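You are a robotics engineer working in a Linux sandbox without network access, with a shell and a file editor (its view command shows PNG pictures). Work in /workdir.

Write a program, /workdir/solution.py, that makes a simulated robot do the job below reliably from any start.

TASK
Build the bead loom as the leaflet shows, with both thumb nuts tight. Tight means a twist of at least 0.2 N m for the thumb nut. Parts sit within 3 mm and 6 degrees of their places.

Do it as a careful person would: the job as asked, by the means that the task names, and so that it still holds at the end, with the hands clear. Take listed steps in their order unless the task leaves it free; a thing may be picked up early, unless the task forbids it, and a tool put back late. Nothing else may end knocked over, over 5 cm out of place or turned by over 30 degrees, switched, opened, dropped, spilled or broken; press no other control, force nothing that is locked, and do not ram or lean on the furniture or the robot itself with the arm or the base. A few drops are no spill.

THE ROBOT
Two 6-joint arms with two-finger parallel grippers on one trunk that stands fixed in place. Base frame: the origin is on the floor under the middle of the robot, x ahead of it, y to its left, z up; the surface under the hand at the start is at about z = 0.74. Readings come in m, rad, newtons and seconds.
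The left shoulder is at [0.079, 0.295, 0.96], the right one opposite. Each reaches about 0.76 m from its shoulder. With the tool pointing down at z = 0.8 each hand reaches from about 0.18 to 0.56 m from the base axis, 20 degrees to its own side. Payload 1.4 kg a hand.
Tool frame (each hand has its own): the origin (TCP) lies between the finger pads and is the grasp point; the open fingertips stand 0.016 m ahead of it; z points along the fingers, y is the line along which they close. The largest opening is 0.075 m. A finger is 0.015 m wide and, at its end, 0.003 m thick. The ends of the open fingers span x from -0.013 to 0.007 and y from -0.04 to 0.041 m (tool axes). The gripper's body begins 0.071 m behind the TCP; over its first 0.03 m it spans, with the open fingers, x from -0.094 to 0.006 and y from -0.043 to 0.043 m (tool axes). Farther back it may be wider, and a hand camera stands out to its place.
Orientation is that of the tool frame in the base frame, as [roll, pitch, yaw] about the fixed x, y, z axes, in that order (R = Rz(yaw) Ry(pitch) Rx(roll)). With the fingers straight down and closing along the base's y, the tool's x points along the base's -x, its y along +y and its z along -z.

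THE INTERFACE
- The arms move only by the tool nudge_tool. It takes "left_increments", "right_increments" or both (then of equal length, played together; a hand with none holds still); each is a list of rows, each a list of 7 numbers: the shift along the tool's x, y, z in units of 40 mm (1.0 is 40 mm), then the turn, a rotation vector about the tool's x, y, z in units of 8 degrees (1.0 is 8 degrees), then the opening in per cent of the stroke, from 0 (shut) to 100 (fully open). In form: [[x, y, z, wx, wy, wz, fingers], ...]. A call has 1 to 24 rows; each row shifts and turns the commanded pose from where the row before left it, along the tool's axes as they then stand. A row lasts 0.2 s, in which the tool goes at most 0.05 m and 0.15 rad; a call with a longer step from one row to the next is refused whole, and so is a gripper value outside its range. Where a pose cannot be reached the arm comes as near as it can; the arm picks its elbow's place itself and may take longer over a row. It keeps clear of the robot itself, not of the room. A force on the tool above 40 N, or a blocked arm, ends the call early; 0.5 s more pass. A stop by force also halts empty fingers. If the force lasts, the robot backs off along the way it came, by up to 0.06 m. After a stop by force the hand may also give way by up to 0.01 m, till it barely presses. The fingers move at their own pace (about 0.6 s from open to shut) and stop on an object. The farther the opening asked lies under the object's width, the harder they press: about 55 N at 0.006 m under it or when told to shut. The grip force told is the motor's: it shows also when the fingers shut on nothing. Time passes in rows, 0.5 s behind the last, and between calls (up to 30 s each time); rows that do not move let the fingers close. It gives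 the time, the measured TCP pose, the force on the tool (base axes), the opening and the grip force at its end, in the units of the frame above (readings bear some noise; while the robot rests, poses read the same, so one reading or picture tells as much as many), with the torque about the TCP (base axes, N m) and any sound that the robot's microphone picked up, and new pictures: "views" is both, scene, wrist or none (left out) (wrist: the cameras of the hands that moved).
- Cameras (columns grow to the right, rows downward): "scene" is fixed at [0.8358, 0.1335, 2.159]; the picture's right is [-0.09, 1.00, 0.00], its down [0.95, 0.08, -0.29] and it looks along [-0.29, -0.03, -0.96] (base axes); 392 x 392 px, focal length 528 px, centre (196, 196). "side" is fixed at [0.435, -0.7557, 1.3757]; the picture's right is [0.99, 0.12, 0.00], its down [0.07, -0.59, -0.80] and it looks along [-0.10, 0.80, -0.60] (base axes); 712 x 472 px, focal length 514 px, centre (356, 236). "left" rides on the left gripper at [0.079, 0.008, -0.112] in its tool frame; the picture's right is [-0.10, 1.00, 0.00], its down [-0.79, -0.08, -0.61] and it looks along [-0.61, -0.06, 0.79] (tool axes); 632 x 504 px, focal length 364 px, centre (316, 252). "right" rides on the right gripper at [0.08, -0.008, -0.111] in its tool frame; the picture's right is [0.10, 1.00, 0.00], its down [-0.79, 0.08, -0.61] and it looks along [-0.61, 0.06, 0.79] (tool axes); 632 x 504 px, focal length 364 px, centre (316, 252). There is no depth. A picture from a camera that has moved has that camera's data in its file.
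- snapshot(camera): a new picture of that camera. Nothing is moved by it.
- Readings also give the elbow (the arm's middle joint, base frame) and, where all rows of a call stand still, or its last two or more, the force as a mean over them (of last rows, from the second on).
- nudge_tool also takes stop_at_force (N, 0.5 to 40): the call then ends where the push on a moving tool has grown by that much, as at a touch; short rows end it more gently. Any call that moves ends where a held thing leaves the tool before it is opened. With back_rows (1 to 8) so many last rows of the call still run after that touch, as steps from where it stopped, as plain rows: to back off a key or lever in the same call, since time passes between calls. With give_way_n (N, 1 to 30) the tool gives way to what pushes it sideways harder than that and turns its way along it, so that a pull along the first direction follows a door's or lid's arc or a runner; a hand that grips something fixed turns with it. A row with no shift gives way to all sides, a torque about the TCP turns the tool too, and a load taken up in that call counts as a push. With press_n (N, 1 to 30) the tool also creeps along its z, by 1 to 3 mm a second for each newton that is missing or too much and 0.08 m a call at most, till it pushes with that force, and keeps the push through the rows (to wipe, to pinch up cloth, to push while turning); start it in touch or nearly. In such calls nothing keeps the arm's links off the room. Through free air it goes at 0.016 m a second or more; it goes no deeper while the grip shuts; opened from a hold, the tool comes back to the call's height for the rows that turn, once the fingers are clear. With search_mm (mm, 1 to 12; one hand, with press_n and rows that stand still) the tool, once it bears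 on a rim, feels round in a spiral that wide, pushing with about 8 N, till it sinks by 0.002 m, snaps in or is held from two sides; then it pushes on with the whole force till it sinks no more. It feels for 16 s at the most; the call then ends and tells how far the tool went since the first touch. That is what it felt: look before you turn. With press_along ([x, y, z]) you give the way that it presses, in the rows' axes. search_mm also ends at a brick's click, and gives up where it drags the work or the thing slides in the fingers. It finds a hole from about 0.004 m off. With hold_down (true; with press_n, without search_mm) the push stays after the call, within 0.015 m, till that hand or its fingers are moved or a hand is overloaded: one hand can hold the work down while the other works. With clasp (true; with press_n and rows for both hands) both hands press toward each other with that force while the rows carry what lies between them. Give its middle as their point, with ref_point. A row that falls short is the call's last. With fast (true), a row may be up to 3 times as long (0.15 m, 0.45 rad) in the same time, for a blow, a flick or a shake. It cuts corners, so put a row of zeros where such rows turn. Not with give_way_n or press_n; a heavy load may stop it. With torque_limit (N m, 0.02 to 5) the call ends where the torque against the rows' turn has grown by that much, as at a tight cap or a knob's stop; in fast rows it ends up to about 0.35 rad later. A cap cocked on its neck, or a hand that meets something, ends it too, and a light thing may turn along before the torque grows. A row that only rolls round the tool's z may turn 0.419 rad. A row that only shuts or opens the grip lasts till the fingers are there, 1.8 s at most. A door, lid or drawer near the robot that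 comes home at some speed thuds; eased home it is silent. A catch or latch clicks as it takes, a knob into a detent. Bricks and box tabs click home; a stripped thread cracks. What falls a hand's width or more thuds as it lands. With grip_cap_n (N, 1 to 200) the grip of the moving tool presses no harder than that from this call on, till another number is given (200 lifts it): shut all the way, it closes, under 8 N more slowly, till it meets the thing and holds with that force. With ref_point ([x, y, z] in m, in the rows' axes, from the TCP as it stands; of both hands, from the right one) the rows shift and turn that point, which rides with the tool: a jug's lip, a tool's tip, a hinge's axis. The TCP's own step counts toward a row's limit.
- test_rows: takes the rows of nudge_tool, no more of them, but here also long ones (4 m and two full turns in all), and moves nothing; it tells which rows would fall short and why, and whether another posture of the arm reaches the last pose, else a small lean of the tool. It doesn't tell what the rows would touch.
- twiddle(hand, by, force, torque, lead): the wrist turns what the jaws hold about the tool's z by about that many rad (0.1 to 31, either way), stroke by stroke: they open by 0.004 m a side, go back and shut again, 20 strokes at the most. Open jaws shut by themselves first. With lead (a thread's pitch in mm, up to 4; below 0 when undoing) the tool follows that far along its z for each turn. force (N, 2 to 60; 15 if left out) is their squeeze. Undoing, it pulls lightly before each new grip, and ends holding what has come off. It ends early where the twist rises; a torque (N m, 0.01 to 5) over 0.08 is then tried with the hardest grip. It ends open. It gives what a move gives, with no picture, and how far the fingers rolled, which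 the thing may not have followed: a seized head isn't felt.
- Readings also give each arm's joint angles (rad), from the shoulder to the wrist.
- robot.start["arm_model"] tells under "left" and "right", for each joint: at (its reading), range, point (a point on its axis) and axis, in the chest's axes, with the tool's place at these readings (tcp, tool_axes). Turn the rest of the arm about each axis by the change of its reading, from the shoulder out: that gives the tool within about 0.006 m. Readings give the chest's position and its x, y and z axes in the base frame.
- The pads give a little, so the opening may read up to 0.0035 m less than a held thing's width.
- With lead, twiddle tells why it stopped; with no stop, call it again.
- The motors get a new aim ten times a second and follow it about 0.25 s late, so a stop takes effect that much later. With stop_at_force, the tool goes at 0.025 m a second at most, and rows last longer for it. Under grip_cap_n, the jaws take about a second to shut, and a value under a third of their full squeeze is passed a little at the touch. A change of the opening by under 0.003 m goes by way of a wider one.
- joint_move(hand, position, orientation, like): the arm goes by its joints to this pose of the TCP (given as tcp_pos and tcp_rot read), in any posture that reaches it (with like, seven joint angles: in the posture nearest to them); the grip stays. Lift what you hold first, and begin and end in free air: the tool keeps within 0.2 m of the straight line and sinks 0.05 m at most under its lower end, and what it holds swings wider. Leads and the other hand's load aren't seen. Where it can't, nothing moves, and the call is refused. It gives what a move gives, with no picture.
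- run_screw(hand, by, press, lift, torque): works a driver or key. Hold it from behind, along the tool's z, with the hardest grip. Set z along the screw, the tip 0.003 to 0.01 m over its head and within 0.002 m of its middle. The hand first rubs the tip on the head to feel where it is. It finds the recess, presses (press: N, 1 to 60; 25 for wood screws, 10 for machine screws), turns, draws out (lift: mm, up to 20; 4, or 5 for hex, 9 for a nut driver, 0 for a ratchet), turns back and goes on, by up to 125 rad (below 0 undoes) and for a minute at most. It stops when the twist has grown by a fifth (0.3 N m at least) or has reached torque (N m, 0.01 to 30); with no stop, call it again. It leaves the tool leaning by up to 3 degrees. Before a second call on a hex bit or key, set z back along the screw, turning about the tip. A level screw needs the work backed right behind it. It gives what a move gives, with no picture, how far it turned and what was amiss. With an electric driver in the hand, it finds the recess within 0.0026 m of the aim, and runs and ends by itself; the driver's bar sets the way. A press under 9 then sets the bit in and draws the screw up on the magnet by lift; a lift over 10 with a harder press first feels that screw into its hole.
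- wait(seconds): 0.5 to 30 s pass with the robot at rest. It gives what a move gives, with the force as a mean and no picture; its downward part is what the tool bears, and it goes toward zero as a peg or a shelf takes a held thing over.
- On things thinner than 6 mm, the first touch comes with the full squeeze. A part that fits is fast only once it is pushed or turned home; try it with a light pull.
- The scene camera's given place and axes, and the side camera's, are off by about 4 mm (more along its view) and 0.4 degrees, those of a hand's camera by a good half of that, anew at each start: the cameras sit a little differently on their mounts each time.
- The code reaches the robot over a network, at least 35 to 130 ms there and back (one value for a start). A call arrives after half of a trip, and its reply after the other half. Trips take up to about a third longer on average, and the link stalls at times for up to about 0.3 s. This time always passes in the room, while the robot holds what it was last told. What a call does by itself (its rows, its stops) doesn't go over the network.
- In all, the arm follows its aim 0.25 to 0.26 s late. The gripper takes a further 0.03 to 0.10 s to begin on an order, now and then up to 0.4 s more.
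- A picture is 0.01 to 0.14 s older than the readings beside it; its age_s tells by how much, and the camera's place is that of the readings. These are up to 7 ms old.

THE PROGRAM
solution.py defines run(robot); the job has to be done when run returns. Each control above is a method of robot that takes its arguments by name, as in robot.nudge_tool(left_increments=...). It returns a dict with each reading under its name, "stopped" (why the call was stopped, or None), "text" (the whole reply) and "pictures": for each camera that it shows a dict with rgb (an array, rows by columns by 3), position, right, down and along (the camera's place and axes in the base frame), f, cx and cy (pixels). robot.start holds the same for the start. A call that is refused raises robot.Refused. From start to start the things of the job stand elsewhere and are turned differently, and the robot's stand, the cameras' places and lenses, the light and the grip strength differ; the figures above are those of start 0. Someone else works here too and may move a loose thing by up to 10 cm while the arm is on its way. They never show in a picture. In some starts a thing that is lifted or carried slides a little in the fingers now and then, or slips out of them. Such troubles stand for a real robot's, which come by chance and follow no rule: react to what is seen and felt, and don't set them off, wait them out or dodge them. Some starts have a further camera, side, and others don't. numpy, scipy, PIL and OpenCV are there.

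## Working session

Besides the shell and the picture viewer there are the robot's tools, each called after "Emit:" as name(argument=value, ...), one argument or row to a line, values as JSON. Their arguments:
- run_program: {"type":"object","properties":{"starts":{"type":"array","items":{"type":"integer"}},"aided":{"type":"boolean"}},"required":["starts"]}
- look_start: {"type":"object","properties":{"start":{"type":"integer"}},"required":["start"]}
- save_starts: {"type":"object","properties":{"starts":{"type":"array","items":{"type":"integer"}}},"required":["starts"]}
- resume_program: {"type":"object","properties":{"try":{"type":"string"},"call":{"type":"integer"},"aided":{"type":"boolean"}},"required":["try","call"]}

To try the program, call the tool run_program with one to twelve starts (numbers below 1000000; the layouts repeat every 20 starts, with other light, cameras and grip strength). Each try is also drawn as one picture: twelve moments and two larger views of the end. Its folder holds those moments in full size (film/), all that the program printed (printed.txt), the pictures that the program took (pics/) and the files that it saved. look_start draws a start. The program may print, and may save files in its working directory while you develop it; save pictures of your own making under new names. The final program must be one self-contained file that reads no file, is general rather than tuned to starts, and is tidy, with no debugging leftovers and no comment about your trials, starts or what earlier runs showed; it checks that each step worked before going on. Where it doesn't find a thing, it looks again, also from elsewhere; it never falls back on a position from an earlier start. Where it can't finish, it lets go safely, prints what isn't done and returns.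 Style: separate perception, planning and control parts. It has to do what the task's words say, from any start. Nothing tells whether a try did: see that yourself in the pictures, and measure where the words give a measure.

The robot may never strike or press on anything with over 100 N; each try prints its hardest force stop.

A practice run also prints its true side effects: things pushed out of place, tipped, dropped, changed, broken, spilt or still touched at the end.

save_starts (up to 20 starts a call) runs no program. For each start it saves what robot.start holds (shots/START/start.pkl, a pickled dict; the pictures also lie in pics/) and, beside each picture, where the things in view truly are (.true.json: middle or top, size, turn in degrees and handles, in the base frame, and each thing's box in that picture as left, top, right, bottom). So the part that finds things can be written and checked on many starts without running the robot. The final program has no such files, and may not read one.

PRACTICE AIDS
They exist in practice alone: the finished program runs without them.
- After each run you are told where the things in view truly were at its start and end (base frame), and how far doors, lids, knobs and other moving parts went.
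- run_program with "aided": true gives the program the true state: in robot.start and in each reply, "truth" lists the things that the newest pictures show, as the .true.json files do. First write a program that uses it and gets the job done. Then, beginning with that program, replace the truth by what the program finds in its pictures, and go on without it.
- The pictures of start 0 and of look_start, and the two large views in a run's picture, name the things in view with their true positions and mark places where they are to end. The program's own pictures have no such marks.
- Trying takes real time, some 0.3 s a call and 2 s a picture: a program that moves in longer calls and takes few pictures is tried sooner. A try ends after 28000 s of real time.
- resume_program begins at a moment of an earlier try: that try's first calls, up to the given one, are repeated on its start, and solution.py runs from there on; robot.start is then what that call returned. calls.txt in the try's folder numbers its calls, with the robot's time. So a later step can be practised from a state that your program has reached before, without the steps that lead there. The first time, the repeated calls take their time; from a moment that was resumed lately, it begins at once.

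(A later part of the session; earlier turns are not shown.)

View /workdir/view/m1.png

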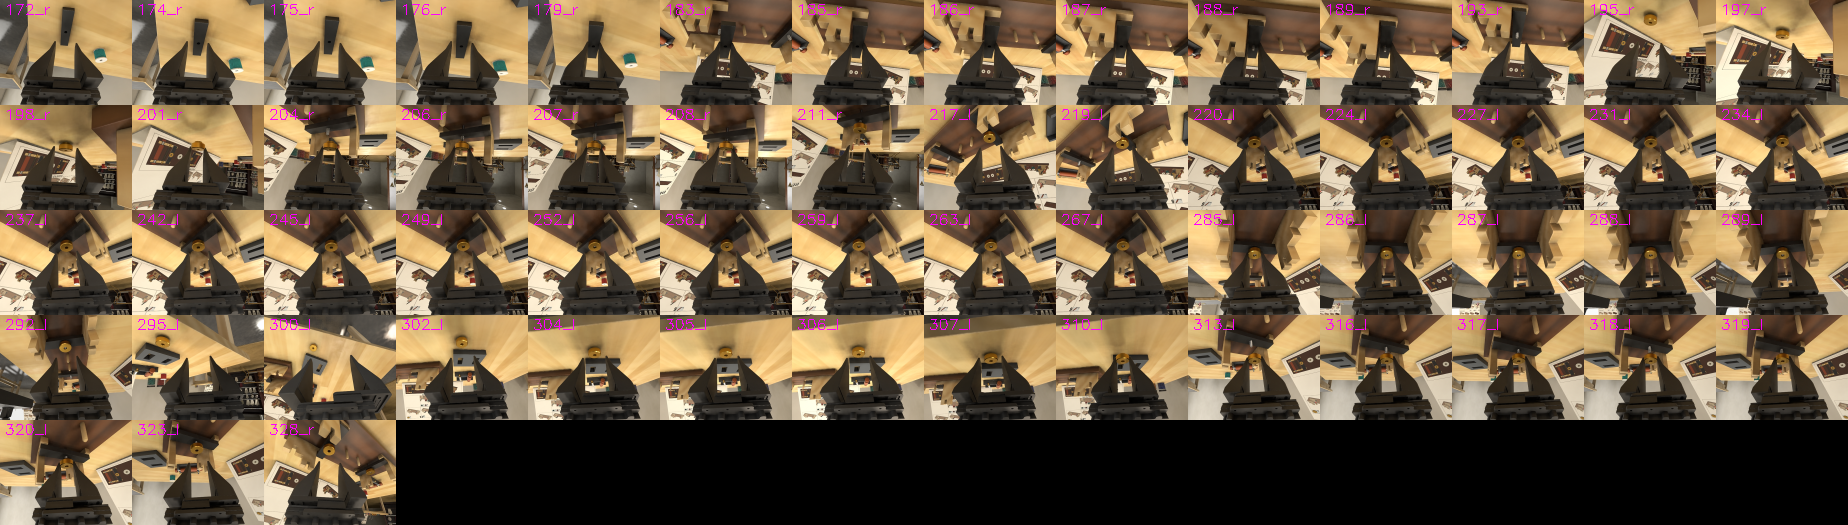

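View /workdir/view/m2.png

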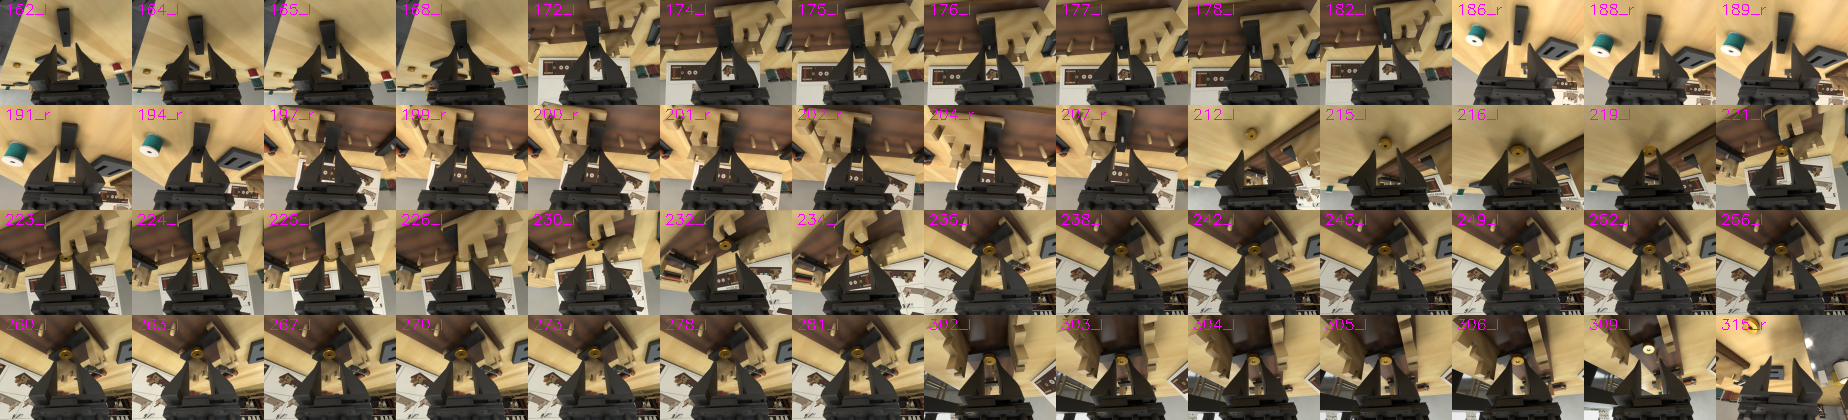

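```bash
cd /workdir; cmp solution.py runs/047_start2029/solution.py && cmp solution.py runs/045_start2010/solution.py && echo "same file as tried"; python dev/lint.py; grep -n -i -E "\bopen\(|imwrite|imread|pickle|np\.load|np\.save|truth|TODO|debug|start [0-9]|trial" solution.py; grep -n -E "^(import|from) " solution.py; sed -n 1,22p solution.py; cat runs/045_start20*/printed.txt runs/046_start20*/printed.txt runs/047_start20*/printed.txt | cut -c1-70 | sort | uniq -c
```

```text
same file as tried
[] []
6:import itertools
7:from collections import Counter, namedtuple
8:from contextlib import suppress
9:from copy import copy
10:from dataclasses import dataclass
12:import cv2
13:import numpy as np
14:from scipy.linalg import block_diag
15:from scipy.optimize import linear_sum_assignment
16:from scipy.spatial import ConvexHull
17:from scipy.spatial.transform import Rotation
"""Builds the bead loom of the leaflet with two soft arms, guided by their hand cameras.

Lengths are in millimetres and angles in radians, unless degrees are named. A pose is a 4 x 4
matrix; a twist is a shift followed by a rotation vector.
"""
import itertools
from collections import Counter, namedtuple
from contextlib import suppress
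from copy import copy
from dataclasses import dataclass

import cv2
import numpy as np
from scipy.linalg import block_diag
from scipy.optimize import linear_sum_assignment
from scipy.spatial import ConvexHull
from scipy.spatial.transform import Rotation

# ==================================================================================================
# Geometry and kinematics
# ==================================================================================================

      1 Setback: stopped in row 8 (right hand): the held thing left the tool; 
      1 Setback: stopped in row 9 (right hand): the held thing left the tool; 
      4 Setback: the bar is not where it was.
      2 Setback: the nut is not where it was.
      1 Setback: the roller has moved.
     20 The loom is built and both nuts are tight.
```

View /workdir/runs/047_start2029/film/11_1149s.png

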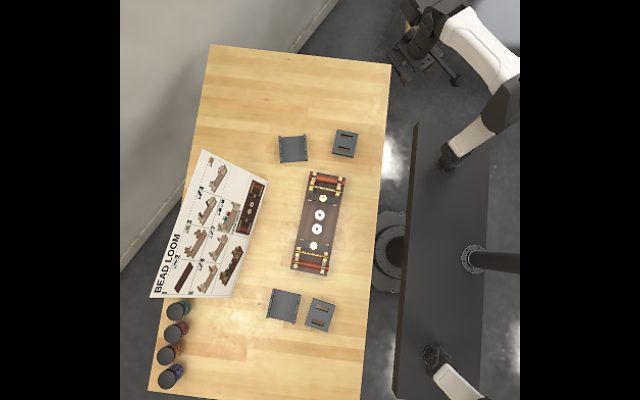

